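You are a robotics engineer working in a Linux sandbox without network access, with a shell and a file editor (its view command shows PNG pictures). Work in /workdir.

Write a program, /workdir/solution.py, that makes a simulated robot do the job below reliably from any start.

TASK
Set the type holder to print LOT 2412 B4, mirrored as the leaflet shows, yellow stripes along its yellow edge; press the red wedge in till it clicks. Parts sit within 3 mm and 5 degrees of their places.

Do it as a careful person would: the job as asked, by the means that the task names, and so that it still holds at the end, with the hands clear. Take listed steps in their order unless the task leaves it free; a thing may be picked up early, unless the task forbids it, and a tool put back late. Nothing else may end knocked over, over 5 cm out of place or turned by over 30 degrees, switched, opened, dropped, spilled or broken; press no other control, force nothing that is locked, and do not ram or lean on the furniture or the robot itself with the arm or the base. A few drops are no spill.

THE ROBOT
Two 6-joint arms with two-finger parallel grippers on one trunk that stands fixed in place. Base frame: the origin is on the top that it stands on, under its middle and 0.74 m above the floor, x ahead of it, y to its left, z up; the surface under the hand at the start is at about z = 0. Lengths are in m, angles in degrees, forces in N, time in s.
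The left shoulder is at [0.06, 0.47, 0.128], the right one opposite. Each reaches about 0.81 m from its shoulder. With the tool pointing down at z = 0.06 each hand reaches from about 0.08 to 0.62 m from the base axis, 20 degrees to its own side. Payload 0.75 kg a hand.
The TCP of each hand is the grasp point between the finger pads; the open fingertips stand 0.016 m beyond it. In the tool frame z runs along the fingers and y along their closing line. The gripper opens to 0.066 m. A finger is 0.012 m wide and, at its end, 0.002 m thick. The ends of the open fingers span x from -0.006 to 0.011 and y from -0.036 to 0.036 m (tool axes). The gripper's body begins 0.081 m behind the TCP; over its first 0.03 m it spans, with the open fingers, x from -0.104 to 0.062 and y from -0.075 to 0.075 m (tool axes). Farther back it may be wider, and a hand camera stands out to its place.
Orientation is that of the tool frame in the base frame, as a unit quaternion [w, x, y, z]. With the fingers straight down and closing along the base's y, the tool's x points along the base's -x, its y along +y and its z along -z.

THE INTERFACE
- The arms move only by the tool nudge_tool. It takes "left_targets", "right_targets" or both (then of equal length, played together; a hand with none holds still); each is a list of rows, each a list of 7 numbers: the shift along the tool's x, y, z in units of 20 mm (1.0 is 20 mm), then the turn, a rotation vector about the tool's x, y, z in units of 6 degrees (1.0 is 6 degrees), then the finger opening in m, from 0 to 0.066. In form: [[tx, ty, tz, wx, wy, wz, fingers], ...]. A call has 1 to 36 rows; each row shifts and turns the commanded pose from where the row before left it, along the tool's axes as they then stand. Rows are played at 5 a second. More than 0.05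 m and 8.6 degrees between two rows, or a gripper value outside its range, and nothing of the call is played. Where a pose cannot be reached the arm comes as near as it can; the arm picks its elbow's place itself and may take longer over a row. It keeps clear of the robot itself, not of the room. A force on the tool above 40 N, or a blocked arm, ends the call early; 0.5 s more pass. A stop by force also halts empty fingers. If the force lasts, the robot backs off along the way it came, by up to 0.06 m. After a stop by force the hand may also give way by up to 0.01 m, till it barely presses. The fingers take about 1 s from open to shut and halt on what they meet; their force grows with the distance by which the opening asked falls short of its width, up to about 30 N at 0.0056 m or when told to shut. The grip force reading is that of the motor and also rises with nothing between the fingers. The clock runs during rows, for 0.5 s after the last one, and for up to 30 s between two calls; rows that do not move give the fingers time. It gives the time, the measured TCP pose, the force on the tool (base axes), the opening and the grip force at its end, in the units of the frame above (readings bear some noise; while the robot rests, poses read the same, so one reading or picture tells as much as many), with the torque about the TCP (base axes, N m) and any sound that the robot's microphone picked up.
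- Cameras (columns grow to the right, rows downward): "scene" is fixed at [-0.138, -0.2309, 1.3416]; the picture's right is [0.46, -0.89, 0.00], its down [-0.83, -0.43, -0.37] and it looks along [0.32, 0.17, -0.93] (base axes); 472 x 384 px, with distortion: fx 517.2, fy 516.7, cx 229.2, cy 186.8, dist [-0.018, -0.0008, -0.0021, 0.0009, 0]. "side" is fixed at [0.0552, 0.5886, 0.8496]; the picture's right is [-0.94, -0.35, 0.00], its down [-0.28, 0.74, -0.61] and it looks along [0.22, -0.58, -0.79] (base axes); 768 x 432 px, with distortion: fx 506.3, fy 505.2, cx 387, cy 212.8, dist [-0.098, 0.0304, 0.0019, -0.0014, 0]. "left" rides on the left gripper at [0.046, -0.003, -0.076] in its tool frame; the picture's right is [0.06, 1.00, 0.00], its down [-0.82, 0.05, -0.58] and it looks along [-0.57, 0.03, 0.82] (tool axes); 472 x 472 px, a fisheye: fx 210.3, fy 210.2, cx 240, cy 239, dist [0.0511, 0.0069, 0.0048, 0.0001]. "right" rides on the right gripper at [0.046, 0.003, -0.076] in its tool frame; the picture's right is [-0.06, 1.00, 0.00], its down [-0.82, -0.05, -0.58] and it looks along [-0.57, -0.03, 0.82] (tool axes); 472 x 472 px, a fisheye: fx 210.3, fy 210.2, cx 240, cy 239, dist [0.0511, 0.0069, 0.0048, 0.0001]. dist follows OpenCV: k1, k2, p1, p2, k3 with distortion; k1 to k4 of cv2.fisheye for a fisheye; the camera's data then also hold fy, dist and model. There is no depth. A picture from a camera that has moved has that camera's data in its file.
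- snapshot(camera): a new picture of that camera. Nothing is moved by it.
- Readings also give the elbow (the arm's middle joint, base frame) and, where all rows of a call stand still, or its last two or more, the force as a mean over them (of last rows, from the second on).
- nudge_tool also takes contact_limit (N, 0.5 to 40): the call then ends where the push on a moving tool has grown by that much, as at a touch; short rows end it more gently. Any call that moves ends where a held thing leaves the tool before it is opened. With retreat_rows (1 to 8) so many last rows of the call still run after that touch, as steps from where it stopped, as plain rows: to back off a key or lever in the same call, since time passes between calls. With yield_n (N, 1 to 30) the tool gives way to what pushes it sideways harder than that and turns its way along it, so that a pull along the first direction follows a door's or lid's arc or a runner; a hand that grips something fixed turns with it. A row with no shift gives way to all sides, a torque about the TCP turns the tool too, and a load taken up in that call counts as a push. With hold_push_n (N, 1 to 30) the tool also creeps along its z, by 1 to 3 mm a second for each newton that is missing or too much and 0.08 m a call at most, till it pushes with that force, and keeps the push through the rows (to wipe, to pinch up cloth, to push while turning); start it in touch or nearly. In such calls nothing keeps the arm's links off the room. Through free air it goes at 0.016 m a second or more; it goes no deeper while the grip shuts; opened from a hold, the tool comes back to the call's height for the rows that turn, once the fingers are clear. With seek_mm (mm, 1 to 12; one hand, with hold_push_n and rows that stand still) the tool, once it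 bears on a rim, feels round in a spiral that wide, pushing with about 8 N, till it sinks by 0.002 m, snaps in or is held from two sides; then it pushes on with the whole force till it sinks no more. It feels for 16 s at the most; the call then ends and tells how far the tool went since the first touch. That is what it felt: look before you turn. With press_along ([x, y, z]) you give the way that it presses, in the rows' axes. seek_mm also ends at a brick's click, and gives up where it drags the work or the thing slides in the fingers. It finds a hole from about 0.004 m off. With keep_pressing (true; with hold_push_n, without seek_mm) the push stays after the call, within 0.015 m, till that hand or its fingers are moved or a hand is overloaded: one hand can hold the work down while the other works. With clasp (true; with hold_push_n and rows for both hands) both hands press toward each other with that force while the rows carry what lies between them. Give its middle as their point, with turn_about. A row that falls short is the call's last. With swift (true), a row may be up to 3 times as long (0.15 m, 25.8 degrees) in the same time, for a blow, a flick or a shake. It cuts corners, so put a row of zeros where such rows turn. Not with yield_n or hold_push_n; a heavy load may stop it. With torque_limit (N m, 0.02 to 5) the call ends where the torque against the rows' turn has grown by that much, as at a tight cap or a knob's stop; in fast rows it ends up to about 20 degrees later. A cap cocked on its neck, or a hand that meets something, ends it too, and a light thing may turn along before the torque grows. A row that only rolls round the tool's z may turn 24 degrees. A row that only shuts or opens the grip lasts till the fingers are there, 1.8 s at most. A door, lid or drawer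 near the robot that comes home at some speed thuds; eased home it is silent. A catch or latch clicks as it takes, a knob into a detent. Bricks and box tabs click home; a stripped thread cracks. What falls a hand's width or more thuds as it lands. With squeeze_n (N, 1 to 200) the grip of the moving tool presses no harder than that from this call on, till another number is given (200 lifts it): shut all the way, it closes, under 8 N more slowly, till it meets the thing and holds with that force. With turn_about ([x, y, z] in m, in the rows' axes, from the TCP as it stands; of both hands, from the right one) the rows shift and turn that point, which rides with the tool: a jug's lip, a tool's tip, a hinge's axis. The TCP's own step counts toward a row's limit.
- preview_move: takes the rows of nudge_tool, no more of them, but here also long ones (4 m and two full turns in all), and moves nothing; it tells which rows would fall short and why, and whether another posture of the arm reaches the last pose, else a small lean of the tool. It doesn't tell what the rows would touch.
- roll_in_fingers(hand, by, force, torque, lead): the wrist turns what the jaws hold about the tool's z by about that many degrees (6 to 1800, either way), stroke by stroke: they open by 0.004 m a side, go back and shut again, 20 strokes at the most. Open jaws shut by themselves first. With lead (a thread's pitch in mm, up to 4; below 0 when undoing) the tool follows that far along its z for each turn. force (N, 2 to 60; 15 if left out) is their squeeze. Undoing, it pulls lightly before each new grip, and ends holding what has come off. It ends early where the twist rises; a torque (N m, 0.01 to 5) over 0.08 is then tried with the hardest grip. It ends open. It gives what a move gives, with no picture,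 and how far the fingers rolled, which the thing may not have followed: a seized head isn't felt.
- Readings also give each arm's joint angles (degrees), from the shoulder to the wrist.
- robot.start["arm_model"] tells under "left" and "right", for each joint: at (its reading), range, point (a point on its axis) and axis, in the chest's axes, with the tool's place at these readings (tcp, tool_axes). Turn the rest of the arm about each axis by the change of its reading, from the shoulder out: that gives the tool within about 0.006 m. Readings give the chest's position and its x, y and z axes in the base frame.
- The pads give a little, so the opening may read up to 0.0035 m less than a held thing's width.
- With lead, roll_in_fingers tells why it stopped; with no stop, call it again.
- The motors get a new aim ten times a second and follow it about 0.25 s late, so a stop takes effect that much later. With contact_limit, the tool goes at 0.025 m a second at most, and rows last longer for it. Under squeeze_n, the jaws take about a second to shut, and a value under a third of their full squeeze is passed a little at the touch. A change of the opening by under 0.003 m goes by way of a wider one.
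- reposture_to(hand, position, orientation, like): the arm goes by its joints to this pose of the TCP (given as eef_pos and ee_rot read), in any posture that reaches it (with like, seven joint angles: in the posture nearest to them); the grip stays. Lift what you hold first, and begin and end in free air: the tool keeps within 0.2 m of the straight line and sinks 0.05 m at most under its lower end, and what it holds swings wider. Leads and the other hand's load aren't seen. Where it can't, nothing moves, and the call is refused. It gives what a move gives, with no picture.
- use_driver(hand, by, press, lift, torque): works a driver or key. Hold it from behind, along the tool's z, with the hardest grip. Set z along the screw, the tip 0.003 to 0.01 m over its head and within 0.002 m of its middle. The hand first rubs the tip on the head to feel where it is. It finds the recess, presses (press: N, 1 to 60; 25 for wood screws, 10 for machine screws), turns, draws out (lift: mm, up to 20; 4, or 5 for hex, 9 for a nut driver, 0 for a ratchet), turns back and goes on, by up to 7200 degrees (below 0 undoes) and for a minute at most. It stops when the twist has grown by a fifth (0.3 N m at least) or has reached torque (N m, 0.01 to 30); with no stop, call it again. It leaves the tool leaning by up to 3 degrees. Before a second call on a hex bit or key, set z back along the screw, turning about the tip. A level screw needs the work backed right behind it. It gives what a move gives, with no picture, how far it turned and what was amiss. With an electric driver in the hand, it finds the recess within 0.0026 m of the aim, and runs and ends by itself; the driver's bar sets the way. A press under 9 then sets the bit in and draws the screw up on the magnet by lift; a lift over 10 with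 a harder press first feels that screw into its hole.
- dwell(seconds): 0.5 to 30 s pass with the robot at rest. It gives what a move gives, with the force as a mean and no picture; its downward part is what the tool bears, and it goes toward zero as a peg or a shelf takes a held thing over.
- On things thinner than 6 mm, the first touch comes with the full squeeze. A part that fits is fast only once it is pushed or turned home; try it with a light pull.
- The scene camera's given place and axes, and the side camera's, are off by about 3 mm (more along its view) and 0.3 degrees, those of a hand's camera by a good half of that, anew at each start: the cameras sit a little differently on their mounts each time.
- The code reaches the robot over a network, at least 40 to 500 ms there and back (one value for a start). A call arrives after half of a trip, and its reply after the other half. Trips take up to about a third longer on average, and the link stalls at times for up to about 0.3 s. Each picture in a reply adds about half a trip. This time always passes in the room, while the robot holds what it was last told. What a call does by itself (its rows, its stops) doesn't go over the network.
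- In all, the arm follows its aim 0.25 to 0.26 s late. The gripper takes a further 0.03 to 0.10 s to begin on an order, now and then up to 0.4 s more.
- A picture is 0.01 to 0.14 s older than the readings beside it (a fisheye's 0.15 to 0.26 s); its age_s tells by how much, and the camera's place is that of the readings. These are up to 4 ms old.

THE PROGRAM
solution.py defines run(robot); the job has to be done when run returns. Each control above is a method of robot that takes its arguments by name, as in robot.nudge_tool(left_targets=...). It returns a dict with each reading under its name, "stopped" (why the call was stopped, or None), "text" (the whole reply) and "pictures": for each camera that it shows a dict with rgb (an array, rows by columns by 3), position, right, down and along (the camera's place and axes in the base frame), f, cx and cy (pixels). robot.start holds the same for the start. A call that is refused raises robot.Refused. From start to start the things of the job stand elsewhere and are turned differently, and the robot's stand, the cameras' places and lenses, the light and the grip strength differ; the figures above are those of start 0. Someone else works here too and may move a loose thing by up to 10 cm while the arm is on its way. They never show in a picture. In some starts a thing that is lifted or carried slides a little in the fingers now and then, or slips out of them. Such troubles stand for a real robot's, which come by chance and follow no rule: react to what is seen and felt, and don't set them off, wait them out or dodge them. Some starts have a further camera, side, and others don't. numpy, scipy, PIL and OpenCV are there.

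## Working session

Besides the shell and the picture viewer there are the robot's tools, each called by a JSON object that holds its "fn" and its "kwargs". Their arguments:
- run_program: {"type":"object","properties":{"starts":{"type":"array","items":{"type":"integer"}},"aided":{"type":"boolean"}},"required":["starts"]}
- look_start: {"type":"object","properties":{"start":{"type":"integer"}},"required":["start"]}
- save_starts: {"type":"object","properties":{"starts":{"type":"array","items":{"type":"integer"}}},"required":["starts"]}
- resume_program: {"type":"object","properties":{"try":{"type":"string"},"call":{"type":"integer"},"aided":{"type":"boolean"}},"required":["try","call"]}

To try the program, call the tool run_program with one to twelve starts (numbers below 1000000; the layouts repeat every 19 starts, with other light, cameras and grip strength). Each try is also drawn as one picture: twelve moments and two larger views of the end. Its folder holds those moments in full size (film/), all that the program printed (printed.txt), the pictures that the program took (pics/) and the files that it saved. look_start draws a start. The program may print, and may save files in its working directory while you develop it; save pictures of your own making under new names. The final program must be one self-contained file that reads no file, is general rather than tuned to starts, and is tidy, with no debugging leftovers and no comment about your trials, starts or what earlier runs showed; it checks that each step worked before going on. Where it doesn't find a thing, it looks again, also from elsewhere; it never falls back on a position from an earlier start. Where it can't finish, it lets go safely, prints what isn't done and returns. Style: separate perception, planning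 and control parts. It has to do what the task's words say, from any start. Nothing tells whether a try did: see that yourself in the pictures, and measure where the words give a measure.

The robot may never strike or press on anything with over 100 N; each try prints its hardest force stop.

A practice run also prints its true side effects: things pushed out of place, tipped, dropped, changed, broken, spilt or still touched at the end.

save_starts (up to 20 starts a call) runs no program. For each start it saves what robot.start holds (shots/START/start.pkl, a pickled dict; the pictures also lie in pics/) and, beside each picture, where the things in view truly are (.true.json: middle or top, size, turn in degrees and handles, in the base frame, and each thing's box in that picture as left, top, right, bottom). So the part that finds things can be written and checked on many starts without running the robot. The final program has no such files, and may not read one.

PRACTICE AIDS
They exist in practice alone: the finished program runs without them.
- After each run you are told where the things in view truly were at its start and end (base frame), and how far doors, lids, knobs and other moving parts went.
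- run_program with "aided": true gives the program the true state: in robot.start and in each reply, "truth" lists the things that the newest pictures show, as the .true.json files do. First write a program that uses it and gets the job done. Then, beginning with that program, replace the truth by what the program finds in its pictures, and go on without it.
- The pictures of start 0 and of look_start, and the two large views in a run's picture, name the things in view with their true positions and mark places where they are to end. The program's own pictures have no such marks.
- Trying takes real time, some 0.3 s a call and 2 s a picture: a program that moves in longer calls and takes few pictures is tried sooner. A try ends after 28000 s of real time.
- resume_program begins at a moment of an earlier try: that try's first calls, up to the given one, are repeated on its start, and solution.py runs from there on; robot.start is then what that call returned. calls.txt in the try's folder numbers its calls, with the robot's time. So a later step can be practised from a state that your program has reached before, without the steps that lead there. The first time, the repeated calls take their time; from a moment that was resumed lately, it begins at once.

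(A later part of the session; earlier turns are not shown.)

```bash
cd /workdir; cp exp/final_029.py solution.py; cat src/e_find.py
```

```text
# ---------------------------------------------------------------- perception: finding things

TABLE = span((-60, -580, -1000), (640, 580, 1000))
SIGHT = 0.33


def blobs(view, screens):
    """Places that are darker, yellower or redder than the ground round them, with the kinds that could lie there."""
    cell = 2.5 * MM
    tints, known, points = view.flatten(np.r_[view.eye[:2], 0.012], 130, cell, screens)
    rays = points - view.eye
    distance = np.linalg.norm(rays, axis=-1)
    known &= (distance < SIGHT) & (-rays[..., 2] > 0.6 * distance) & TABLE.holds(points)
    if known.sum() < 200:
        return []
    light = brightness(tints)
    cues = np.dstack([np.log(light / 25) / 2.5, 0.2 + 0.6 * tints[..., 1:] / light[..., None]])
    cues[~known] = np.median(cues[known], 0)
    ground = cv2.medianBlur(np.clip(cues * 255, 0, 255).astype(np.uint8), 25) / np.float32(255)
    lighter, yellower, redder = np.moveaxis((cues - ground) * np.float32([2.5, 1 / 0.6, 1 / 0.6]) * known[..., None], -1, 0)
    dark = cv2.morphologyEx(np.clip(-lighter, 0, 0.8), cv2.MORPH_CLOSE, np.ones((5, 5)))
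    odd = np.dstack([(dark + np.clip(lighter, 0, 0.4)) / 0.15,
                     (np.clip(yellower, 0, 0.5) + 0.3 * np.clip(lighter, 0, 0.3)) / 0.07, np.clip(redder, 0, 0.8) / 0.15])
    odd = cv2.GaussianBlur(odd, (0, 0), 2.2) - cv2.GaussianBlur(odd, (0, 0), 8) * 0.7
    most = odd.max(-1)
    known &= -rays[..., 2] > 0.7 * distance
    rows, columns = np.nonzero((most == cv2.dilate(most, np.ones((13, 13)))) & (most > 1) & known)
    order = np.argsort(-most[rows, columns])[:30]
    return [(points[row, column], [kind for kind, cue in zip(FORMS, odd[row, column]) if cue > 0.6])
            for row, column in zip(rows[order], columns[order])]


def placing_doubt(view, point, across=6 * MM, height=2.5 * MM):
    """How far a thing that rests near this point may be off its guessed pose."""
    shift, angle = view.doubt
    height = np.linalg.norm([height, shift, angle * np.linalg.norm((point - view.eye)[:2])])
    return np.array([across, across, height, angle + 0.3 * DEG, angle + 0.3 * DEG, 12 * DEG])


def plain(face, share):
    """Whether this share (percent) of a face is about equally bright."""
    dark, light = np.percentile(face[:, 0], [15, share])
    return light < 1.35 * dark


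def identify(view, sighting, screens):
    """Checks a fitted form's colours and reads its glyph. Sets its merit, which is zero for a false find."""
    form = sighting.form
    faces, ground = face_colours(view, form, sighting.pose)
    if 2 not in faces or len(ground) < 3 or sighting.shown < 0.6 or sighting.support < 0.4:
        return
    light, yellow, red = np.array([np.median(face, 0) for face in faces.values()]).T
    ground = np.percentile(ground, 65, 0)
    even = plain(faces[2], 65 if form.rest == "end" else 90)
    if form.kind == "wedge":
        genuine = even and (red > np.maximum(yellow, ground[RED] + 0.15)).all()
    elif form.kind == "space":
        golden = (yellow > ground[YELLOW] + 0.12) & (yellow > 1.3 * red)
        glaring = light > 1.1 * ground[0]
        genuine = even and (golden | glaring).all() and (golden.any() or sighting.weakest > 0.6) and sighting.weakest > 0.3
    elif form.directed:
        face = sighting.pose @ frame(None, 2 * form.middle)
        reading = read_face(view, face, screens=screens)
        genuine = reading is not None and reading[0].max() > 0.7 and striped(view, face)
        sighting.reading = reading[0] if genuine else None
    else:
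        bluer = yellow[-1] < ground[YELLOW] - 0.05
        grey = light[-1] < (0.95 if bluer else 0.75) * ground[0] and (bluer or yellow[-1] < 0.12)
        genuine = even and grey and sighting.weakest > 0.2
        if form.rest != "down":
            find_front(view, sighting, ground[YELLOW])
    if genuine:
        sighting.merit = sighting.support + {"upright": 0.08, "side": 0, "end": -0.06, "down": -0.06}[form.rest]
        sighting.merit += 0 if sighting.reading is None else sighting.reading.max() - 0.6


def find_front(view, sighting, ground):
    """Turns a lying type's sighting so that its x leaves the printed face, if that face or the one opposite shows."""
    form = sighting.form
    slant = unit(view.eye - form.box(sighting.pose).pose[:3, 3]) @ sighting.pose[:3, 0]
    grid = np.array(list(itertools.product([np.sign(slant)], np.linspace(-0.9, 0.9, 13), np.linspace(-0.8, 0.9, 9))))
    flank = colours(view, apply(sighting.pose, grid * form.size / 2 + form.middle))
    sighting.faced = abs(slant) > 0.38 and len(flank) > 0.9 * len(grid)
    if sighting.faced and (np.percentile(flank[:, YELLOW], 95) > ground + 0.15) != (slant > 0):
        sighting.turn_round()


def striped(view, face):
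    """Whether a type's face is yellower at its foot than at its head."""
    points = np.array([[(x, y, 0) for x in (-4, 0, 4)] for y in (STRIPE_Y, 3, 9)]) * MM
    tints = view.sample(view.pixels(apply(face, points)))
    yellow = (tints[..., YELLOW] / brightness(tints)).mean(1)
    return yellow[0] > yellow[1:].mean() + 0.04


def confirm(view, form, guess, screens):
    """The piece of this form that the picture shows near a guessed pose, or None."""
    sighting = fit_edges(view, form, guess, placing_doubt(view, guess[:3, 3]), screens=screens)
    if sighting is not None:
        identify(view, sighting, screens)
    return sighting if sighting is not None and sighting.merit > 0 else None


def track(view, form, pose, screens):
    """A known piece where it is expected, or None. Close up, clear edges will do, even against a ground darker than it."""
    distance = float(np.linalg.norm(pose[:3, 3] - view.eye))
    wide, close, best = round(4 * MM * view.focal[0] / distance), distance < 0.17, None
    for edges, reach in [(form, 3)] + [(form, wide)] * (wide > 3) + [(form.on_any_ground, wide)] * close:
        if best is not None and (edges is not form or best.merit > 0.75 and best.weakest > 0.4):
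            break
        sighting = fit_edges(view, edges, pose, placing_doubt(view, pose[:3, 3]), reach, screens)
        if sighting is not None:
            sighting.form = form
            identify(view, sighting, screens)
            clear = sighting.support > 0.6 and sighting.weakest > 0.25 if form.rest == "upright" else sighting.support > 0.55
            if not sighting.merit and close and clear and edges is form:
                sighting.merit = sighting.support
            if sighting.merit > (best.merit if best else 0):
                best = sighting
    return best


def examine(view, point, kinds, screens=(), level=1 * MM):
    """The piece of one of these kinds that best explains the picture at a point, or None."""
    foot = view.eye + (point - view.eye) * (view.eye[2] - level - 0.011) / (view.eye[2] - point[2])
    foot[2] = level
    found = []
    for score, guess in coarse_faces(view, foot, 17 * MM) if "type" in kinds else ():
        found.append(confirm(view, FORMS["type"][0], guess, screens) if score > 0.5 else None)
    if not any(sighting and sighting.reading.max() > 0.85 for sighting in found):
        forms = [form for kind in kinds for form in FORMS[kind]]
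        guesses = sorted(zip(coarse_poses(view, forms, foot, 12 * MM, 1.25 * MM, screens), forms), key=lambda item: -item[0][0])
        for rank, ((score, guess), form) in enumerate(guesses):
            if score > 0.3 and (rank < 3 or form.rest == "upright"):
                found += [confirm(view, form, guess @ turned, screens) for turned in (IDENTITY, HALF_TURN)[:1 + form.directed]]
    best = max(filter(None, found), key=lambda item: item.merit, default=None)
    if best is None or best.merit < 0.6:
        return None
    box = best.form.box(best.pose)
    beside_screen = screens and view.shows(box.corners()).all() and gaps([box], screens).min() > -3 * MM
    return best if best.shown > 0.85 or beside_screen else None


def find_pieces(view, screens=(), tracked=()):
    """All loose pieces that the picture shows, given some that were found where they were expected."""
    settled = [sighting.form.box(sighting.pose) for sighting in tracked if sighting.merit > 0.95]
    found = [examine(view, point, kinds, screens) for point, kinds in blobs(view, screens)
             if not any(box.hides(view.eye, point, 5 * MM) for box in settled)]
    kept = []
    for sighting in sorted(filter(None, found + list(tracked)), key=lambda item: -item.merit):
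        if all(apart(sighting.pose, other.pose) > 0.016 for other in kept):
            kept.append(sighting)
    return kept


def plainly_shown(view, box, screens):
    """Whether a piece in this box could hardly be overlooked."""
    ray = box.pose[:3, 3] - view.eye
    distance = np.linalg.norm(ray)
    if distance > 0.29 or -ray[2] < 0.75 * distance or not view.shows(box.corners(), None, screens).all():
        return False
    return view.burnt(view.pixels(Box(box.pose, box.half + 8 * MM * (X + Y)).corners())).mean() < 0.5


def find_load(view, form, seen, mount, screens):
    """The piece between the fingers, which may have slid or swung from where it was last seen; or None."""
    axes, downward = np.abs((mount @ seen)[:3, :3].T), (view.pose @ seen)[2, :3] ** 2
    doubt = np.r_[(axes @ [0.3, 1, 0.25] + 2.5 * downward) * MM, axes @ [0.3, 0.7, 0.5] * DEG]
    return fit_edges(view, form, view.pose @ seen, doubt, 6, screens)


def check_slot(view, label, pose, screens):
    """Whether the named piece stands upright near this pose in the holder (None if hidden), and its shift along the row."""
    form = upright_form(label)
    face = pose @ frame(None, 2 * form.middle)
    top = apply(face, np.array(list(itertools.product((-0.2, 0, 0.2), (-0.3, 0, 0.3), [0]))) * form.size)
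    ray = view.eye - face[:3, 3]
    if ray[2] < 0.65 * np.linalg.norm(ray) or not view.shows(top, None, screens).all():
        return None, 0
    if form.kind == "type":
        reading = read_face(view, face, (3.5, 1))
        if reading is None:
            return None, 0
        glyph = GLYPHS.index(label)
        score, shift = reading[0][glyph], reading[1][glyph]
        right = score > max(0.7, reading[0].max() - 0.03) and striped(view, face @ frame(None, shift))
        return right, shift[0] * right
    tints = view.sample(view.pixels(top))
    yellow, red = np.median(tints[:, 1:] / brightness(tints)[:, None], 0)
    return (red > 0.5 if form.kind == "wedge" else yellow > 0.12 or np.median(brightness(tints)) > 230), 0


def holder_boxes(pose):
    return [span((-103, -26.5, 0), (103, 26.5, 22)).placed(pose), span((-10, 26, 0), (10, 102, 22)).placed(pose)]


def row_boxes(pose, row):
    """The boxes of the pieces in a holder; `row` holds their labels and their places along it."""
    return [upright_form(label).box(pose @ frame(None, (x, 0, FLOOR))) for label, x in row]


def find_stray(view, pose, row):
    """Where to grip the loose thing farthest from the row in a holder, and how far it reaches across; None if there is none.

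    Beyond the row the holder looks the same all along, so a change along it that is too sharp for a shadow is a thing's edge.
    """
    end = row[-1][1] - upright_form(row[-1][0]).size[0] / 2 if row else 91 * MM
    grid = np.stack(np.meshgrid(np.arange(-88, 89) * MM, np.arange(-23, 24) * MM, [RIM]), -1)[:, :, 0]
    eye = apply(inverse(pose), view.eye)
    floor = eye + (grid - eye) * (eye[2] - FLOOR) / (eye[2] - RIM)
    shown = view.shows(apply(pose, floor), None, [Box(box.pose, box.half + 2 * MM) for box in row_boxes(pose, row)])
    shown &= (np.abs(floor[..., 0]) < 89 * MM) & (grid[..., 0] < end - 5 * MM) & (unit(eye - grid)[..., 2] > 0.7)
    shown = cv2.erode(np.uint8(shown), np.ones((3, 11)), borderValue=0) > 0
    if not shown.any():
        return None
    tints = view.sample(view.pixels(apply(pose, grid)))
    near, far = (np.roll(tints, k, 1) - np.roll(tints, -k - 1, 1) for k in (1, 4))
    x, y, _ = grid[shown & (np.linalg.norm(near - far / 3, axis=-1) > 0.13 * np.median(brightness(tints)[shown]))].T
    if len(x) < 60:
        return None
    low = np.percentile(x, 2)
    own = x < low + 36 * MM
    return min(low + np.clip((x[own].max() - low) / 2, 8 * MM, 13 * MM), end - 8 * MM), np.percentile(np.abs(y[own]), 98)


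def coarse_holder(view, screens):
    """The pose at which a bluish block with a yellow stripe and a dark handle best matches the picture."""
    cell = 4 * MM
    tints, known, points = view.flatten(np.r_[view.eye[:2], 0.022], 150, cell / 2, screens)
    known &= TABLE.holds(points)
    if known.sum() < 1000:
        return None
    light = brightness(tints)
    yellow = tints[..., YELLOW] / light
    cues = [np.clip((np.median(yellow[known]) - yellow) / 0.12, -0.5, 1),
            np.clip(np.log(np.median(light[known]) / light), 0, 0.6),
            np.clip(cv2.morphologyEx(yellow, cv2.MORPH_TOPHAT, np.ones((5, 5))) / 0.2, 0, 1)]
    cues = [cv2.blur(np.float32(cue * known), (2, 2))[::2, ::2] for cue in cues]
    grid = np.dstack(np.meshgrid(*[np.arange(-31, 32) * cell / MM] * 2))
    parts = (100, -19, 26), (116, -40, 40), (8, 45, 100), (26, 45, 100), (88, -25, -17.5), (88, -34, -8)
    best = -np.inf, None
    for yaw in np.arange(72) * 5 * DEG:
        x, y = np.moveaxis(grid @ turn(Z * yaw)[:2, :2], -1, 0)
        masks = [np.float32((np.abs(x) < half) & (y > near) & (y < far)) for half, near, far in parts]
        kernels = [inner / inner.sum() - (outer - inner) / (outer - inner).sum() for inner, outer in zip(masks[::2], masks[1::2])]
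        score = sum(cv2.filter2D(cue, -1, kernel, borderType=cv2.BORDER_CONSTANT) for cue, kernel in zip(cues, kernels))
        if score.max() > best[0]:
            row, column = np.unravel_index(score.argmax(), score.shape)
            best = score.max(), flat_frame(*points[2 * row, 2 * column, :2], 0, yaw)
    return best[1] if best[0] > 0.55 else None


def lengthwise(view, pose, row):
    """How far the holder is from a pose along its length, by its ends, its handle and the glyphs set in it."""
    ends, shifts, score = HOLDER_ENDS, np.arange(-60, 61) * MM, []
    for shift in shifts:
        there = pose @ frame(None, X * shift)
        index, tint = ends.edges_from(apply(inverse(there), view.eye))
        points = apply(there, ends.points[index] + 1e-4 * np.stack([0 * ends.out[index], ends.along[index], ends.out[index]]))
        pixels, along, out = view.pixels(points)
        normals = unit(along - pixels)[:, ::-1] * (1, -1)
        normals *= np.sign((normals * (out - pixels)).sum(1))[:, None]
        miss, strength = edge_offsets(view, pixels, normals, tint, 2)
        shown = view.shows(points[0], pixels, row_boxes(there, row[:1] + row[-1:]))
        score.append((shown * np.where(tint == YELLOW, 2, 1) * (strength * np.exp(-0.5 * (miss / 1.3) ** 2) - 0.25)).sum())
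    steps = np.arange(-160, 161)
    points = apply(pose, np.stack(np.meshgrid(steps, 11.7 - np.arange(20), [35.5]), -1)[:, :, 0] * MM)
    light = -view.sample(view.pixels(points))[..., DARK]
    shown = np.convolve(view.shows(points).mean(0), np.ones(14) / 14, "valid") > 0.8
    for label, x in row:
        if label in GLYPHS:
            face = cv2.GaussianBlur(np.float32(FACES[..., GLYPHS.index(label)]), (0, 0), 0.8)
            match = cv2.matchTemplate(light, face, cv2.TM_CCOEFF_NORMED)[0]
            score += 10 * np.interp((shifts + x) / MM, steps[:-13] + 6.5, np.maximum(match - 0.6, 0) * shown, 0, 0)
    return shifts[np.argmax(score - np.minimum(np.abs(shifts) / (5 * MM), 1.5 + np.abs(shifts) / 0.04))]


def fit_holder(view, guess, off, row):
    """The holder as fitted from a guess that is `off` (m) at the most sideways, or None."""
    doubt = placing_doubt(view, guess[:3, 3], off, 0.3 * MM)
    doubt[5] = off / 0.1
    first = np.clip((off + view.doubt[0]) * view.focal[0] / np.linalg.norm(view.eye - guess[:3, 3] - 2 * HOLDER.middle), 3, 12)
    sides = fit_edges(view, HOLDER_SIDES, guess, doubt, first, row_boxes(guess, row))
    if sides is None or sides.support < 0.3:
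        return None
    guess = sides.pose @ frame(None, X * lengthwise(view, sides.pose, row))
    sighting = fit_edges(view, HOLDER, guess, doubt, min(first, 4), row_boxes(guess, row))
    clear = sighting and sighting.support > 0.4 and sighting.marked in (True, None) and sighting.weakest > 0.15
    return sighting if clear else None


def find_holder(view, expected, row):
    """The holder where it is expected, or else wherever the picture shows it; or None."""
    for off in () if expected is None else (2.5 * MM, 7 * MM):
        sighting = fit_holder(view, expected, off, row)
        if sighting is not None:
            return sighting
    guess = coarse_holder(view, ())
    sighting = None if guess is None else fit_holder(view, guess, 7 * MM, row)
    return sighting if sighting and sighting.marked and sighting.support > 0.45 and sighting.shown > 0.5 else None


def leaflet_boxes(pose):
    """The leaning board, and the stand behind it."""
    return [span((-210, 0, -4), (210, 303, 0)).placed(pose @ LEAFLET_FACE), span((-200, 90, 0), (200, 195, 150)).placed(pose)]


def find_leaflet(views, around, back, steps):
    """Score and pose (middle of its foot) of the leaflet, searched for up to `back` before and behind a pose."""
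    def ink(light, known):
        mean = cv2.GaussianBlur(light * known, (0, 0), 3) / (cv2.GaussianBlur(known, (0, 0), 3) + 1e-3)
        return np.tanh((mean - light) / (0.25 * mean + 1e-3)) * known

    cell = 7.5 * MM
    pattern = cv2.resize(1 - 0.18 * LEAFLET_PRINT, None, fx=2, fy=2)
    pattern = ink(pattern, np.ones_like(pattern))
    aside = int(2.5 * back / cell)
    grid = np.stack(np.meshgrid(np.arange(-27.5 - aside, 28 + aside), np.arange(39.5, 0, -1), [0.0]), -1)[:, :, 0] * cell
    best = 0, None
    for y, yaw in itertools.product(np.linspace(-back, back, steps[0]), np.linspace(-2, 2, steps[1]) * back):
        pose = around @ flat_frame(0, y, 0, yaw)
        points = apply(pose @ LEAFLET_FACE, grid)
        strip = 0
        for view in views:
            pixels = view.pixels(points)
            strip = strip + ink(brightness(view.sample(pixels)), np.float32(view.shows(points, pixels)))
        score = cv2.matchTemplate(strip, pattern, cv2.TM_CCORR_NORMED)[0]
        if score.max() > best[0]:
            best = score.max(), pose @ frame(None, X * (score.argmax() - aside) * cell)
    return best


def find_trays(views, screens):
    """Boxes round the large patches that are more orange than the table."""
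    cell, middle = 3 * MM, np.array([0.29, 0, 0.008])
    total, count = 0, 1e-6
    for view in views:
        tints, known, points = view.flatten(middle, 190, cell, screens)
        distance = np.linalg.norm(points - view.eye, axis=-1)
        known &= TABLE.holds(points) & (distance < 0.5)
        if known.any():
            orange = tints[..., 1:].sum(-1) / brightness(tints)
            weight = known / distance ** 3
            total, count = total + weight * (orange - np.percentile(orange[known], 35)), count + weight
    orange = np.float32(total / count)
    mask = np.uint8(orange > max(0.05, 0.45 * np.percentile(orange[count > 1], 96)))
    mask = cv2.morphologyEx(cv2.morphologyEx(mask, cv2.MORPH_CLOSE, np.ones((3, 3))), cv2.MORPH_OPEN, np.ones((7, 7)))
    trays = []
    for contour in cv2.findContours(mask, cv2.RETR_EXTERNAL, cv2.CHAIN_APPROX_SIMPLE)[0]:
        centre, size, angle = cv2.minAreaRect(contour)
        if min(size) * cell > 0.08:
            pose = flat_frame(*middle[:2] + (np.array(centre) - 190) * cell, 0.005, angle * DEG)
            trays.append(Box(pose, np.r_[(np.array(size) + 1) * cell / 2, 0.005]))
    return trays
```

```bash
cd /workdir; cat src/d_sight.py; cat src/f_map.py
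```

```text
# ---------------------------------------------------------------- perception: one picture

def contrasts(change):
    """A change of the three tints, as the five ways in which an edge can stand out."""
    return np.concatenate([change, -change[..., :1], np.linalg.norm(change, axis=-1, keepdims=True)], -1)


def brightness(tints):
    return np.maximum(25 - tints[..., DARK], 10)


class View:
    """A picture, and the pose from which it is believed to have been taken."""

    def __init__(self, picture, pose, doubt=(3 * MM, 0.3 * DEG)):
        self.tints = cv2.GaussianBlur(picture["rgb"].astype(np.float32), (0, 0), 0.6) @ TINTS.T
        self.focal, self.middle = np.array([picture["f"], picture["fy"]]), np.array([picture["cx"], picture["cy"]])
        self.lens, self.fisheye = picture["dist"], picture["model"] == "fisheye"
        self.pose, self.doubt, self.screens, self.fingers, self.load = pose, doubt, [], None, None

    @property
    def eye(self):
        return self.pose[:3, 3]

    def pixels(self, points):
        x, y, z = np.moveaxis(apply(inverse(self.pose), points), -1, 0)
        if self.fisheye:
            off = np.maximum(np.hypot(x, y), 1e-9)
            angle = np.arctan2(off, z)
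            scale = angle / off * np.polyval(np.r_[self.lens[::-1], 1], angle * angle)
            return np.stack([x * scale, y * scale], -1) * self.focal + self.middle
        k1, k2, p1, p2, k3 = self.lens
        x, y = np.clip(np.stack([x, y]) / np.maximum(z, 1e-3), -1.2, 1.2)
        square = x * x + y * y
        scale = np.polyval([k3, k2, k1, 1], square) + 2 * (p1 * y + p2 * x)
        return np.stack([x * scale + p2 * square, y * scale + p1 * square], -1) * self.focal + self.middle

    def frames(self, points, pixels=None):
        """Whether the points lie in the picture, clear of the hand and of what it holds."""
        pixels = self.pixels(points) if pixels is None else pixels
        shown = ((pixels > 4) & (pixels < np.array(self.tints.shape[1::-1]) - 5)).all(-1)
        if self.fingers is not None:
            shown &= np.linalg.norm(pixels - self.middle, axis=-1) < 1.17 * self.focal[0]
            shown &= ~behind_fingers(unit(apply(inverse(self.pose), points)), self.fingers)
        if self.load is not None:
            shown &= ~self.load.placed(self.pose).hides(self.eye, points, 1.5 * MM)
        return shown

    def shows(self, points, pixels=None, screens=()):
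        """Whether the points lie in the picture with nothing known in front of them."""
        shown = self.frames(points, pixels)
        for box in self.screens + list(screens):
            shown &= ~box.hides(self.eye, points, 1.2 * MM)
        return shown

    def sample(self, pixels):
        flat = pixels.reshape(-1, pixels.shape[-2], 2).astype(np.float32)
        tints = cv2.remap(self.tints, flat, None, cv2.INTER_CUBIC, borderMode=cv2.BORDER_REPLICATE)
        return tints.reshape(pixels.shape[:-1] + (3,))

    def burnt(self, pixels):
        """Whether glare has burnt the picture out to white at these pixels."""
        return brightness(self.sample(pixels)) > 272

    def flatten(self, middle, count, cell, screens=()):
        """The picture on a level grid round a point: tints, where they are known, and the grid's points."""
        steps = np.arange(-count, count + 1) * cell
        points = middle + np.stack(np.meshgrid(steps, steps, [0.0]), -1)[:, :, 0]
        pixels = self.pixels(points)
        return self.sample(pixels), self.shows(points, pixels, screens), points


def finger_outline(mount, width):
    """Planes through the camera, in its axes, that bound what each finger hides."""
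    corners = np.array([(-1, 0, 15), (-24.8, 6.3, -53), (8.5, 0, 15.5), (12.5, 17, -17),
                        (20, 20, -35), (20, 60, -35), (0, 20, -40)])
    planes = []
    for side in (-1, 1):
        rays = apply(inverse(mount), (corners * MM + Y * width / 2) * (1, side, 1))
        normals = unit(np.cross(rays[[0, 2, 2, 4]], rays[[1, 3, 0, 5]]))
        planes.append(normals * np.sign(normals @ rays[6])[:, None])
    return np.vstack(planes + [-mount[2, :3] - 0.25 * mount[0, :3]])


def behind_fingers(rays, planes):
    within = np.moveaxis(rays @ planes.T > -0.8 * DEG, -1, 0)
    return np.any([inner & (outer & tip | knuckle) for inner, outer, tip, knuckle in (within[:4], within[4:8])], 0) | within[8]


@dataclass(eq=False)
class Sighting:
    """A form fitted to a picture. `seen` and `weight` tell what the picture alone says of its pose to the camera.

    `marked` tells whether the yellow marking was found, and is None where it is out of sight.
    """
    form: Form
    pose: np.ndarray
    seen: np.ndarray
    weight: np.ndarray
    support: float
    weakest: float
    marked: bool
    shown: float
    distance: float
    reading: np.ndarray = None
    merit: float = 0.0
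    faced: bool = False

    def turn_round(self):
        """Swaps the two ends of a form that looks the same either way."""
        self.pose, self.seen = self.pose @ HALF_TURN, self.seen @ HALF_TURN
        self.weight = step_map(HALF_TURN) @ self.weight @ step_map(HALF_TURN).T


def coarse_poses(view, forms, middle, reach, cell, screens=(), yaw_step=10 * DEG):
    """For each form, the score and pose at which its edges best match the picture round a point on its level."""
    level = middle[2] + forms[0].size[2]
    margin = int((max(np.linalg.norm(form.size) for form in forms) * 0.55 + 0.016) / cell)
    leeway = int(reach / cell)
    tints, known, _ = view.flatten(np.r_[middle[:2], level], margin + leeway, cell, screens)
    scale = cv2.GaussianBlur(brightness(tints), (0, 0), 3)[..., None] * 8
    dx, dy = cv2.Sobel(tints, -1, 1, 0) / scale, cv2.Sobel(tints, -1, 0, 1) / scale
    ways = np.arange(16) * np.pi / 8
    inward = np.stack([contrasts(-np.float32(np.cos(way)) * dx - np.float32(np.sin(way)) * dy) for way in ways])
    inward = np.maximum(inward - 0.5 * np.abs(np.roll(inward, 4, 0)), 0)
    maps = np.where(known[..., None], inward / (inward + 0.06), np.float32(0.2)).transpose(0, 3, 1, 2)
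    windows = np.lib.stride_tricks.sliding_window_view(np.ascontiguousarray(maps), (2 * leeway + 1,) * 2, (2, 3))
    results = []
    for form in forms:
        best = -1, None
        for yaw in np.arange(0, np.pi * (1 + form.directed) - 1e-6, yaw_step):
            pose = flat_frame(*middle, yaw)
            index, tint = form.edges_from(apply(inverse(pose), view.eye))
            ends = apply(pose, form.points[index] + 1e-4 * np.stack([0 * form.out[index], form.along[index], form.out[index]]))
            flat = (view.eye + (ends - view.eye) * (level - view.eye[2]) / (ends[..., 2:] - view.eye[2]))[..., :2]
            normal = (flat[1] - flat[0])[:, ::-1] * (1, -1)
            normal *= np.sign((normal * (flat[2] - flat[0])).sum(1))[:, None]
            way = np.round(heading(normal.T) / ways[1]).astype(int) % 16
            column, row = np.clip(np.round((flat[0] - middle[:2]) / cell).astype(int) + margin, 0, 2 * margin).T
            share = np.where(tint == YELLOW, 1.5, 1.0).astype(np.float32)
            score = np.tensordot(share / share.sum(), windows[way, tint, row, column], 1)
            if score.max() > best[0]:
                row, column = np.unravel_index(score.argmax(), score.shape)
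                best = score.max(), moved(pose, np.array([column - leeway, row - leeway, 0]) * cell)
        results.append(best)
    return results


def coarse_faces(view, middle, reach):
    """Scores and poses of the two upright types, turned differently, whose faces best match the picture round a point."""
    leeway = int(reach / FACE_CELL)
    tints = view.flatten(middle + Z * TYPE_SIZE[2] * MM, 10 + leeway, FACE_CELL)[0]
    disc = cv2.getStructuringElement(cv2.MORPH_ELLIPSE, (9, 9))
    strokes = cv2.morphologyEx(tints[..., :2] * np.float32([-1, 1]), cv2.MORPH_TOPHAT, disc)
    windows = np.lib.stride_tricks.sliding_window_view(strokes, (21, 21), (0, 1)).reshape(-1, 2, 21 * 21).swapaxes(0, 1).copy()
    count = FACE_COVERS.sum(1)
    scatter = np.sqrt(np.maximum(windows ** 2 @ FACE_COVERS.T - (windows @ FACE_COVERS.T) ** 2 / count, 0) + 16 * count)
    glyph = (windows[0] @ FACE_PATTERNS[:, :-1].reshape(-1, 21 * 21).T).reshape(-1, len(FACE_YAWS), len(GLYPHS)).max(2)
    match = (glyph / scatter[0] + windows[1] @ FACE_PATTERNS[:, -1].T / scatter[1]) / 2
    for _ in range(2):
        row, column, yaw = np.unravel_index(match.argmax(), (2 * leeway + 1, 2 * leeway + 1, len(FACE_YAWS)))
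        yield match.max(), flat_frame(*middle + np.array([column - leeway, row - leeway, 0]) * FACE_CELL, FACE_YAWS[yaw])
        match[:, np.abs(wrap(FACE_YAWS - FACE_YAWS[yaw])) < 45 * DEG] = 0


def fit_edges(view, form, guess, doubt, widest=3, screens=()):
    """Fits a form's edges to the picture, from a guess off by about `doubt` (a step) or `widest` pixels. May give None.

    Two more unknowns take up how far blur and glare shift the outline and the markings outward.
    The pale holder can burn out together with the table; there a missing edge counts less against it.
    """
    prior = np.diag(1 / np.r_[doubt, 0.5, 0.5] ** 2)
    pose, swell = guess, np.zeros(2)
    for reach in np.round(2 * np.r_[np.geomspace(widest, 1.5, 4 + (widest > 4)), 1.5]) / 2:
        index, tint = form.edges_from(apply(inverse(pose), view.eye))
        points = apply(pose, form.points[index])
        pixels = view.pixels(points + 1e-5 * np.vstack([np.zeros(3), pose[:3, :3].T])[:, None])
        shown = view.shows(points, pixels[0], screens)
        if shown.sum() < 8:
            return None
        index, tint, pixels = index[shown], tint[shown], pixels[:, shown]
        slope = (pixels[1:] - pixels[0]).transpose(1, 2, 0) / 1e-5
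        normal = unit(np.einsum("nij,nj->ni", slope, form.along[index]))[:, ::-1] * (1, -1)
        slope = np.einsum("ni,nij->nj", normal, slope)
        sign = np.sign((slope * form.out[index]).sum(1))[:, None]
        normal, slope = normal * sign, slope * sign
        group = np.stack([~form.marking[index], tint == YELLOW], 1)
        miss, strength = edge_offsets(view, pixels[0] + (group @ swell)[:, None] * normal, normal, tint, reach)
        on_ground = apply(pose, form.points[index])[:, 2] < pose[2, 3] + MM
        weight = np.where(on_ground, 0.25, 1) * strength / (1 + (miss / (0.3 * reach)) ** 2) / 0.4 ** 2
        rows = np.hstack([slope, np.cross(form.points[index], slope), group])
        matrix, pull = rows.T @ (rows * weight[:, None]), rows.T @ (weight * miss)
        step = np.linalg.solve(matrix + prior, pull - prior @ np.r_[difference(guess, pose), swell])
        last, pose, swell = pose, stepped(pose, step[:6]), swell + step[6:]
    pull[6:] -= prior[6:, 6:] @ (swell - step[6:])
    drop = matrix[:6, 6:] @ np.linalg.inv(matrix[6:, 6:] + prior[6:, 6:])
    weight = matrix[:6, :6] - drop @ matrix[6:, :6] + np.linalg.inv(spread(100, 30))
    seen = inverse(view.pose) @ stepped(last, np.linalg.solve(weight, pull[:6] - drop @ pull[6:]))
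    burnt = view.burnt(pixels[0]) & (form.kind == "holder")
    hits = np.maximum(strength * np.exp(-0.5 * (miss / 0.8) ** 2), 0.1 * burnt)
    quarter = np.round(heading(normal.T) / (np.pi / 2)) % 4
    weakest = min(hits[quarter == k].mean() for k in set(quarter) if (quarter == k).sum() > max(1, len(hits) / 14))
    stripe = tint == YELLOW
    marked = hits[stripe].mean() > 0.45 if stripe.sum() > 5 else None
    if not marked and burnt[stripe].sum() > stripe.sum() / 2:
        marked = None
    return Sighting(form, pose, seen, weight, hits.mean(), weakest, marked, shown.mean(), np.linalg.norm(pose[:3, 3] - view.eye))


def edge_offsets(view, pixels, normals, tint, reach):
    """How far out from each pixel the nearest clear edge lies, and how clear it is (0 to 1)."""
    steps = np.arange(-reach - 1, reach + 1.01, 0.5)
    tints = view.sample(pixels[:, None] + steps[:, None] * normals[:, None])
    each = np.arange(len(pixels))
    fall = contrasts(tints[:, :-2] - tints[:, 2:])[each, :, tint]
    peak = (fall[:, 1:-1] >= fall[:, :-2]) & (fall[:, 1:-1] > fall[:, 2:])
    best = np.argmax(peak * fall[:, 1:-1] * np.exp(-0.5 * (steps[2:-2] / reach) ** 2), 1)
    before, top, after = (fall[each, best + k] for k in range(3))
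    offset = steps[best + 2] + 0.25 * np.clip((before - after) / np.minimum(before - 2 * top + after, -1e-6), -1, 1)
    strength = peak[each, best] * np.maximum(top - 2, 0) / brightness(tints).mean(1)
    return offset, strength / (strength + 0.03)


def read_face(view, face, leeway=(1, 1), screens=()):
    """How well each glyph matches a type's face (frame in its middle), with the best match's shift. None if it is hidden."""
    face = face @ frame(None, 1.1 * MM * Z)
    corners = apply(face, np.array([(0, 0, 0), (1, 0, 0), (0, 1, 0)]) * MM)
    shifts = np.array(list(itertools.product(*(np.arange(-most, most + 0.01, 0.5) for most in leeway), [0.0])))
    grid = np.stack(np.meshgrid(np.arange(14) - 6.5, 11.7 - np.arange(20), [0.0]), -1).reshape(-1, 3)
    shown = view.shows(apply(face, grid * MM), None, screens)
    if shown.mean() < 0.8:
        return None
    pixels = view.pixels(corners)
    blur = 1 / np.linalg.norm(pixels[1:] - pixels[0], axis=1)
    faces = cv2.GaussianBlur(np.pad(FACES, ((4, 4), (3, 3), (0, 0))), (0, 0), blur[0], None, blur[1])[3:-3, 3:-3]
    light = -view.sample(view.pixels(apply(face, (grid[shown] + shifts[:, None]) * MM)))[..., DARK]
    faces = faces.reshape(-1, len(GLYPHS))[shown].T
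    match = unit(light - light.mean(1, keepdims=True)) @ unit(faces - faces.mean(1, keepdims=True)).T
    return match.max(0), shifts[match.argmax(0)] * MM


def colours(view, points):
    """Brightness, yellowness and redness at those of the points that show."""
    tints = view.sample(view.pixels(points))[view.shows(points)]
    return np.c_[brightness(tints), tints[:, 1:] / brightness(tints)[:, None]]


def face_colours(view, form, pose):
    """The colours on each face that shows, by the axis of its normal, and on the ground round the form."""
    eye, grid = apply(inverse(pose), view.eye), np.array(list(itertools.product((-1, -0.5, 0, 0.5, 1), repeat=3)))
    faces = {}
    for axis, normal in enumerate(np.diag(np.sign(eye))):
        points = (0.6 * grid[grid[:, axis] == 0] + normal) * form.size / 2 + form.middle
        if unit(eye - points.mean(0)) @ normal > 0.25:
            faces[axis] = colours(view, apply(pose, points))
    ring = grid[(grid[:, 2] == 0) & (np.abs(grid).max(1) == 1)] * (form.size / 2 + 9 * MM)
    ring = ring[~form.box(IDENTITY).hides(eye, ring, 2 * MM)]
    return {axis: face for axis, face in faces.items() if len(face) > 8}, colours(view, apply(pose, ring))


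# ---------------------------------------------------------------- perception: map and calibration

LEVEL = [0, 1, 2, 5]


@dataclass(eq=False)
class Thing:
    """Something that rests level. `pose` is the mean of all pictures, `latest` what the newest one says."""
    form: Form
    pose: np.ndarray
    anchor: np.ndarray
    doubt: np.ndarray
    latest: np.ndarray
    reading: np.ndarray = None
    faced: bool = False
    clarity: float = 0.0
    view: View = None
    misses: int = 0

    @classmethod
    def at(cls, sighting, level, leeway):
        """A thing as first sighted, whose foot is within about `leeway` of a level."""
        pose = flat_frame(*sighting.pose[:2, 3], level, heading(sighting.pose[:3, 0]))
        return cls(sighting.form, pose, pose, np.array([0.1, 0.1, leeway, 1]), pose)

    def note(self, sighting, view):
        """Counts a sighting in. Near pictures weigh far more in the reading of the glyph."""
        self.view, self.misses, self.clarity = view, 0, max(self.clarity, sighting.merit / sighting.distance)
        self.faced |= sighting.faced
        if sighting.reading is not None:
            weighted = sighting.reading * (0.2 / sighting.distance) ** 4
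            self.reading = weighted if self.reading is None else self.reading + weighted

    @property
    def label(self):
        if self.form.kind != "type":
            return self.form.kind
        return None if self.reading is None else GLYPHS[self.reading.argmax()]

    def resembles(self, label):
        return self.reading is not None and label in GLYPHS and self.reading[GLYPHS.index(label)] > 0.8 * self.reading.max()

    @property
    def box(self):
        return self.form.box(self.latest)


@dataclass(eq=False)
class Look:
    """A hand camera's picture in the calibration. `slip` is what the arm's model leaves unexplained."""
    model: Kinematics
    joints: np.ndarray
    slip: np.ndarray = field(default_factory=lambda: np.zeros(6))
    ties: list = field(default_factory=list)

    def camera(self):
        return stepped(self.model.camera(self.joints)[0], self.slip)


class Calibration:
    """Finds the arms' errors and the things' places that best agree with all pictures."""

    SLIP = spread(0.4, 0.12)

    def __init__(self, models):
        self.looks = []
        self.index = {model: np.arange(18) + 18 * k for k, model in enumerate(models)}
        self.models = models
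        self.covariance = np.diag(np.tile(Kinematics.ERROR_SPREAD, len(models)) ** 2)

    def doubt(self, look):
        """Deviation of the camera's height and of its tilt, as the model tells them."""
        camera, slope = look.model.camera(look.joints)
        slope, index = np.kron(np.eye(2), camera[:3, :3]) @ slope, self.index[look.model]
        variance = np.diag(slope @ self.covariance[np.ix_(index, index)] @ slope.T + self.SLIP)
        return np.sqrt(variance[2]), np.sqrt(variance[3:5].mean())

    @staticmethod
    def noise(sighting):
        floor = spread(0.15, 0.1) if sighting.form is HOLDER else spread(0.2 + 1.5 * sighting.distance, 1)
        return np.linalg.inv(sighting.weight) + floor

    def agrees(self, look, thing, sighting):
        """Whether a sighting can be of this thing, unmoved."""
        camera, slope = look.model.camera(look.joints)
        relative = inverse(camera) @ thing.pose
        miss, lever = difference(sighting.seen, relative), -step_map(relative)
        rows, index, scatter = lever @ slope, self.index[look.model], lever @ self.SLIP @ lever.T + self.noise(sighting)
        if thing in self.index:
            rows, index = np.hstack([rows, np.eye(6)[:, LEVEL]]), np.r_[index, self.index[thing]]
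        else:
            scatter[LEVEL, LEVEL] += thing.doubt ** 2
        scatter += rows @ self.covariance[np.ix_(index, index)] @ rows.T
        scatter += spread(0.6, 0.5) if thing.form is HOLDER else spread(1.2, 2.5)
        return miss @ np.linalg.solve(scatter, miss) < 25

    def tie(self, look, thing, sighting):
        if not look.ties:
            self.looks = self.looks[:30] + self.looks[30:][-60:] + [look]
        look.ties.append([thing, sighting.seen, np.linalg.inv(self.noise(sighting)), True])

    def solve(self, rounds):
        things = list(dict.fromkeys(tie[0] for look in self.looks for tie in look.ties))
        self.index, size = {model: self.index[model] for model in self.models}, 18 * len(self.models)
        for items, count in (things, 4), (self.looks, 6):
            self.index.update({item: size + count * k + np.arange(count) for k, item in enumerate(items)})
            size += count * len(items)
        for _ in range(rounds):
            matrix, pull = self.equations(things, size)
            step = -np.linalg.solve(matrix, pull)
            for model in self.models:
                model.errors = model.errors + step[self.index[model]]
            for look in self.looks:
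                look.slip = look.slip + step[self.index[look]]
            for thing in things:
                thing.pose = stepped(thing.pose, np.eye(6)[:, LEVEL] @ step[self.index[thing]])
        self.covariance = np.linalg.inv(matrix)

    def equations(self, things, size):
        """Normal equations. A tie counts less the worse it fits, but in full the first time."""
        matrix, pull = np.zeros((size, size)), np.zeros(size)
        priors = [(model, model.errors, Kinematics.ERROR_SPREAD ** 2) for model in self.models]
        priors += [(look, look.slip, np.diag(self.SLIP)) for look in self.looks]
        priors += [(thing, difference(thing.anchor, thing.pose)[LEVEL], thing.doubt ** 2) for thing in things]
        for item, miss, variance in priors:
            matrix[self.index[item], self.index[item]] = 1 / variance
            pull[self.index[item]] = miss / variance
        for look in self.looks:
            camera, slope = look.model.camera(look.joints)
            back, slope = inverse(stepped(camera, look.slip)), np.hstack([slope, np.eye(6)])
            for tie in look.ties:
                thing, seen, weight, fresh = tie
                relative = back @ thing.pose
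                miss = difference(seen, relative)
                weight, tie[3] = weight if fresh else weight / (1 + miss @ weight @ miss / 12), False
                rows = np.hstack([-step_map(relative) @ slope, np.eye(6)[:, LEVEL]])
                index = np.concatenate([self.index[look.model], self.index[look], self.index[thing]])
                matrix[index[:, None], index] += rows.T @ weight @ rows
                pull[index] += rows.T @ weight @ miss
        return matrix, pull


def levelled(sighting, camera, near):
    """The pose at the height of `near` and without tilt that best agrees with a sighting."""
    free = [0, 1, 5]
    miss = difference(camera @ sighting.seen, near)
    matrix = sighting.weight[np.ix_(free, free)] + np.diag(1 / np.array([0.7 * MM, 0.7 * MM, 1 * DEG]) ** 2)
    x, y, yaw = -np.linalg.solve(matrix, (sighting.weight @ miss)[free])
    return near @ flat_frame(x, y, 0, yaw)
```

```bash
cd /workdir; cat src/g_world.py; cat exp/mkfirst.py; cat exp/t45.py
```

```text
# ---------------------------------------------------------------- perception: the state of the table

ROW = ["L", "O", "T", "space", "2", "4", "1", "2", "space", "B", "4", "wedge"]
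WIDTHS = np.array([10 if label == "space" else 16 for label in ROW]) * MM
SLOTS = 91 * MM - np.cumsum(WIDTHS) + WIDTHS / 2

# Room that the arms keep out of: the robot's own stand, the back of the table and its far corners.
POLE = [span((-20, -20, 0), (20, 20, 900))] + column(0, 0, 45, 60)
ARM_FEET = [box for y in (-470, 470) for box in column(60, y, 98, 20) + [span((8, y - 52, 0), (112, y + 52, 170))]]
WALL = span((695, -900, 0), (900, 900, 900))
CORNERS = [span((x, 290 * side, 0), (900, 900 * side, top)) for x, top in ((565, 90), (600, 140)) for side in (-1, 1)]

FAR_SIDE = flat_frame(0.47, 0, 0, -90 * DEG)
GROUND = np.array([(x, y, 0.01) for x in np.arange(0, 0.57, 0.02) for y in np.arange(-0.56, 0.57, 0.02)])


def ground_distance(point):
    return np.linalg.norm((GROUND - point)[:, :2], axis=1)


@dataclass(eq=False)
class Load:
    """A piece in the fingers. `seen` is its pose to the hand's camera, `goal` that of its transfer."""
    thing: Thing
    seen: np.ndarray
    goal: np.ndarray
    visible: bool = False
    balked: bool = False


class World:
    """What the pictures tell of the table, the holder and the row that stands in it.

    `row` holds the places of the set pieces along the holder, of which those from index `unchecked` on are due for a check.
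    `traces` tells where pieces were lost from sight, and `unseen` how urgently each point of the ground is to be searched.
    `shunned` holds places where something may lie that has not been made out.
    """

    def __init__(self, start, models):
        self.calibration = Calibration(models)
        scene = start["pictures"]["scene"]
        self.leaflet_score, self.leaflet = find_leaflet([View(scene, camera_frame(scene))], FAR_SIDE, 0.12, (37, 9))
        self.holder, self.pieces, self.trays, self.views = None, [], [], []
        self.row, self.unchecked, self.traces, self.shunned = [], None, {}, []
        self.unseen = np.ones(len(GROUND))

    def fixtures(self):
        return leaflet_boxes(self.leaflet @ frame(None, -8 * MM * Y)) + POLE + ARM_FEET + [WALL]

    def covered(self, points):
        """Whether the points lie under the leaflet, whose print can pass for pieces."""
        return span((-212, 0, -50), (212, 400, 50)).placed(self.leaflet).holds(points)

    def contents(self):
        return list(zip(ROW, self.row))

    def holder_boxes(self):
        return [] if self.holder is None else holder_boxes(self.holder.latest) + row_boxes(self.holder.latest, self.contents())

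    def entry(self, gap):
        """Where along the channel the next piece would stand, a gap away from the row."""
        return SLOTS[len(self.row)] - gap + min(0, self.row[-1] - SLOTS[len(self.row) - 1] if self.row else 0)

    def add_to_row(self, x):
        """Notes a new piece, which has pushed the others along."""
        self.row.append(x)
        shortfall = np.minimum(np.array(self.row) - SLOTS[:len(self.row)], 0)
        self.row = list(SLOTS[:len(self.row)] + np.maximum.accumulate(shortfall[::-1])[::-1])

    def labelled(self, label):
        return [thing for thing in self.pieces if thing.label == label]

    def missing(self):
        wanted = ROW[len(self.row):]
        return [label for k, label in enumerate(wanted) if wanted[:k + 1].count(label) > len(self.labelled(label))]

    def suspect(self, point):
        """Marks the ground round a point as the first to be searched, the nearer the sooner."""
        distance = ground_distance(point)
        self.unseen = np.where(distance < 0.14, 10 + 100 * (distance < 0.04), np.minimum(self.unseen, 1))

    def forget(self, thing):
        self.pieces.remove(thing)
        self.traces[thing.label] = thing.latest[:3, 3]

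    def loosen_holder(self):
        """Allows for the holder having shifted a little."""
        pose = self.holder.latest
        self.holder = Thing(HOLDER, pose, pose, np.array([3 * MM, 3 * MM, 0.05 * MM, 2 * DEG]), pose)

    def take_in(self, model, joints, width, load, picture):
        """Adds a hand camera's picture to the map and the calibration, and returns it as a view."""
        look = Look(model, joints)
        view = View(picture, look.camera(), self.calibration.doubt(look))
        if load is not None:
            sighting = find_load(view, load.thing.form, load.seen, model.camera_mount(), self.holder_boxes()[:1])
            load.visible = sighting is not None
            load.seen = inverse(view.pose) @ sighting.pose if sighting else load.seen
            view.load = load.thing.form.box(load.seen)
        view.screens = [box for box in self.fixtures() if box.holds(view.eye, 0.4)]
        view.fingers = finger_outline(model.camera_mount(), width)
        pairs = []
        for note in self.note_holder, self.note_pieces:
            pairs += note(look, view)
            if len(pairs) > len(look.ties):
                self.adjust(look, view, pairs)
        model.mend = view.pose @ inverse(model.camera(joints)[0])
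        self.note_ground(view)
        return view

    def adjust(self, look, view, pairs):
        """Corrects the view's pose and the things' places by the sightings paired with them."""
        for thing, sighting in pairs[len(look.ties):]:
            self.calibration.tie(look, thing, sighting)
        self.calibration.solve(2 if view.doubt[1] < 0.5 * DEG else 4)
        view.pose, view.doubt = look.camera(), self.calibration.doubt(look)
        for thing in filter(None, self.pieces + [self.holder]):
            thing.latest = thing.pose
        for thing, sighting in pairs:
            thing.latest = levelled(sighting, view.pose, thing.pose)

    def note_holder(self, look, view):
        holder, shown = self.holder, 0
        if holder is not None and holder.misses == 0:
            points = apply(holder.latest, HOLDER.points)
            shown = np.mean(view.shows(points) & (np.linalg.norm(points - view.eye, axis=1) < 0.4))
            if shown < 0.15:
                return []
        sighting = find_holder(view, holder and holder.latest, self.contents())
        if sighting is None or holder is None or not self.calibration.agrees(look, holder, sighting):
            if sighting is None or not sighting.marked or sighting.shown < 0.3:
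                if shown > 0.45:
                    holder.misses += 1
                return []
            self.holder = holder = Thing.at(sighting, 0, 0.05 * MM)
            holder.misses = 3
        whole = view.shows(apply(sighting.pose, HOLDER.points)).mean() > 0.7
        holder.misses, holder.view = 0 if whole else max(holder.misses - 1, 0), view
        return [(holder, sighting)]

    def note_pieces(self, look, view):
        screens = self.holder_boxes()
        exposed = [thing for thing in self.pieces if plainly_shown(view, thing.box, screens)]
        tracked = [track(view, thing.form, thing.latest, screens) for thing in self.pieces
                   if np.linalg.norm(thing.latest[:3, 3] - view.eye) < SIGHT and view.shows(thing.box.corners()).mean() > 0.6]
        pairs = []
        for sighting in find_pieces(view, screens, list(filter(None, tracked))):
            thing = min(self.pieces, key=lambda thing: apart(thing.latest, sighting.pose), default=None)
            if thing is None or apart(thing.latest, sighting.pose) > 0.016 + view.doubt[0]:
                thing = None
            elif thing in dict(pairs):
                continue
            elif not self.same(look, thing, sighting):
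                telling = thing in exposed or sighting.faced > thing.faced and sighting.form is thing.form
                if not telling and sighting.merit / sighting.distance < 0.8 * thing.clarity:
                    continue
                self.pieces.remove(thing)
                thing = None
            if thing is None:
                thing = Thing.at(sighting, 2 * MM, 2.5 * MM)
                self.pieces.append(thing)
            thing.note(sighting, view)
            pairs.append((thing, sighting))
        for thing in exposed:
            if thing.view is not view and thing in self.pieces:
                thing.misses += 1 + (np.linalg.norm(thing.latest[:3, 3] - view.eye) < 0.19)
                if thing.misses > 1:
                    self.shunned.append(thing.latest[:3, 3])
                    self.forget(thing)
        return pairs

    def same(self, look, thing, sighting):
        """Whether a sighting shows this thing as it stood. Turns the sighting round to match where its ends look alike."""
        if sighting.form is not thing.form:
            return False
        if not sighting.form.directed and not sighting.faced and sighting.pose[:3, 0] @ thing.latest[:3, 0] < 0:
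            sighting.turn_round()
        return sighting.pose[:3, 0] @ thing.latest[:3, 0] > 0.9 and self.calibration.agrees(look, thing, sighting)

    def note_ground(self, view):
        rays = GROUND - view.eye
        distance = np.linalg.norm(rays, axis=1)
        framed = np.all([view.frames(GROUND + 0.02 * way) for way in (X, -X, Y, -Y)], 0)
        self.unseen[framed & view.shows(GROUND) & (distance < 0.31) & (-rays[:, 2] > 0.78 * distance)] = 0
        self.unseen[self.covered(GROUND) | np.any([box.holds(GROUND, 5 * MM) for box in self.fixtures()], 0)] = 0
        self.views = self.views[-24:] + [view]

    def note_furniture(self):
        """Finds the trays and the leaflet in the pictures so far, from their corrected poses."""
        views = [view for view in self.views if view.doubt[1] < 0.6 * DEG]
        if views:
            self.trays = find_trays(views, self.holder_boxes())
            for view in views:
                view.screens = POLE
            score, pose = find_leaflet(views, self.leaflet, *((0.02, (13, 5)) if self.leaflet_score > 0.3 else (0.12, (37, 9))))
            if score > 0.3:
                self.leaflet_score, self.leaflet = score, pose
                self.pieces = [thing for thing in self.pieces if not self.covered(thing.latest[:3, 3])]

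    def stray(self, view):
        return find_stray(view, self.holder.latest, self.contents()) if self.holder.view is view else None

    def read_row(self, view):
        """Updates the places of the row's pieces. Tells for each whether it stands right, or None if it does not show."""
        holder = self.holder.latest
        boxes, verdicts = row_boxes(holder, self.contents()), []
        for index, (label, x) in enumerate(self.contents()):
            screens = boxes[:index] + boxes[index + 1:]
            verdict, shift = check_slot(view, label, holder @ frame(None, (x, 0, FLOOR)), screens)
            self.row[index] = x + shift
            verdicts.append(verdict)
        return verdicts
# dataset of looks with the nominal (uncalibrated) pose and the true holder-to-camera pose
import sys,glob,pickle,re; sys.path.insert(0,'/workdir/exp')
from views import *
out=[]
for run in runs('021','022','023','026','030_start1024'):
    cks=sorted(glob.glob(run+'/ck*.pkl'),key=lambda f:int(re.search(r'ck(\d+)',f).group(1)))
    if len(cks)<4: continue
    try: job=H.U(open(cks[3],'rb')).load(); first=H.U(open(cks[0],'rb')).load()
    except Exception as e: print(run,e); continue
    n0=int(re.search(r'ck(\d+)',cks[0]).group(1)); last=None; items=[]
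    for i,e in enumerate(it(run+'/log.pkl')):
        if i>n0: break
        if e[0]=='start': start=last=e[2]; items+=[(h,e[2]['pictures'][h],last,0) for h in ('left','right')]
        elif e[0]=='nudge_tool': last=e[2]
        elif e[0]=='snapshot': h=e[1]['camera']; items.append((h,e[2]['pictures'][h],last,i))
    models={a.hand:m for m,a in job.arms.items()}; fresh={h:S.Kinematics(start,h) for h in models}; cal=S.Calibration(list(fresh.values())); k=0
    for h,pic,r,i in items:
        q=np.radians(r[h+'_joint angles'])[[0,1,3,4,5,6]]; fingers=S.finger_outline(fresh[h].mount,r[h+'_width'])
        v=S.View(pic,models[h].camera(q)[0],(2e-3,0.4*S.DEG)); v.fingers=fingers
        pose=first.world.holder.latest; shown=v.shows(S.apply(pose,S.HOLDER.points)).mean()
        s=S.fit_holder(v,pose,5e-3,[]) if shown>0.3 else None
        if s is None and shown>0.3: continue
        look=S.Look(fresh[h],q); k+=1
        out.append(dict(name=f'{run.split("/")[-1]}:{i}{h[0]}',pic=pic,pose=look.camera(),doubt=cal.doubt(look),fingers=fingers,shown=shown,seen=S.inverse(v.pose)@(s.pose if s else pose),support=s and s.support,leaflet=first.world.leaflet,start=i==0))
    print(run.split('/')[-1],k,end='; ',flush=True)
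pickle.dump(out,open('/workdir/exp/first.pkl','wb'))
print(len(out),sum(o['shown']>0.5 for o in out))
# first find of the holder from an uncalibrated arm
import sys,pickle,time; sys.path.insert(0,'/workdir/exp')
import numpy as np,cv2, sol as S
from multiprocessing import Pool
cv2.setNumThreads(1)
D=pickle.load(open('/workdir/exp/first.pkl','rb')); u=np.repeat([1e-3,S.DEG],3)
def mk(o):
    v=S.View(o['pic'],o['pose'],o['doubt']); v.fingers=o['fingers']
    v.screens=[b for b in S.leaflet_boxes(o['leaflet'])+S.POLE+S.ARM_FEET+[S.WALL] if b.holds(v.eye,0.4)]
    return v
def err(o,v,s):
    d=S.difference(o['seen'],S.inverse(v.pose)@s.pose)/u
    return np.linalg.norm(d[:3]),np.linalg.norm(d[3:]),float(S.difference(s.seen,o['seen'])@np.linalg.solve(S.Calibration.noise(s),S.difference(s.seen,o['seen'])))
def one(i):
    o=D[i]; v=mk(o); t=time.process_time()
    s=S.find_holder(v,None,[])
    return (i,time.process_time()-t)+((s.support,s.weakest,s.distance)+err(o,v,s) if s else ())
if __name__=='__main__':
    idx=[i for i,o in enumerate(D) if o['shown']>0.5][::int(sys.argv[1])]
    with Pool(2) as p: R=p.map(one,idx,8)
    got=[r for r in R if len(r)>2]; bad=[r for r in got if r[5]>12 or r[6]>3.5]
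    print('looks',len(R),'found',len(got),'bad',len(bad),'cpu',np.mean([r[1] for r in R]).round(2))
    for r in bad: print(' ',D[r[0]]['name'],'true sup %.2f'%D[r[0]]['support'],'sup %.2f weak %.2f dist %.2f err %.0f mm %.1f deg chi %.0f'%r[2:])
    good=np.array([r[2:] for r in got if r not in bad]); print(np.percentile(good,[1,5,25,50,95],axis=0).round(2))
```

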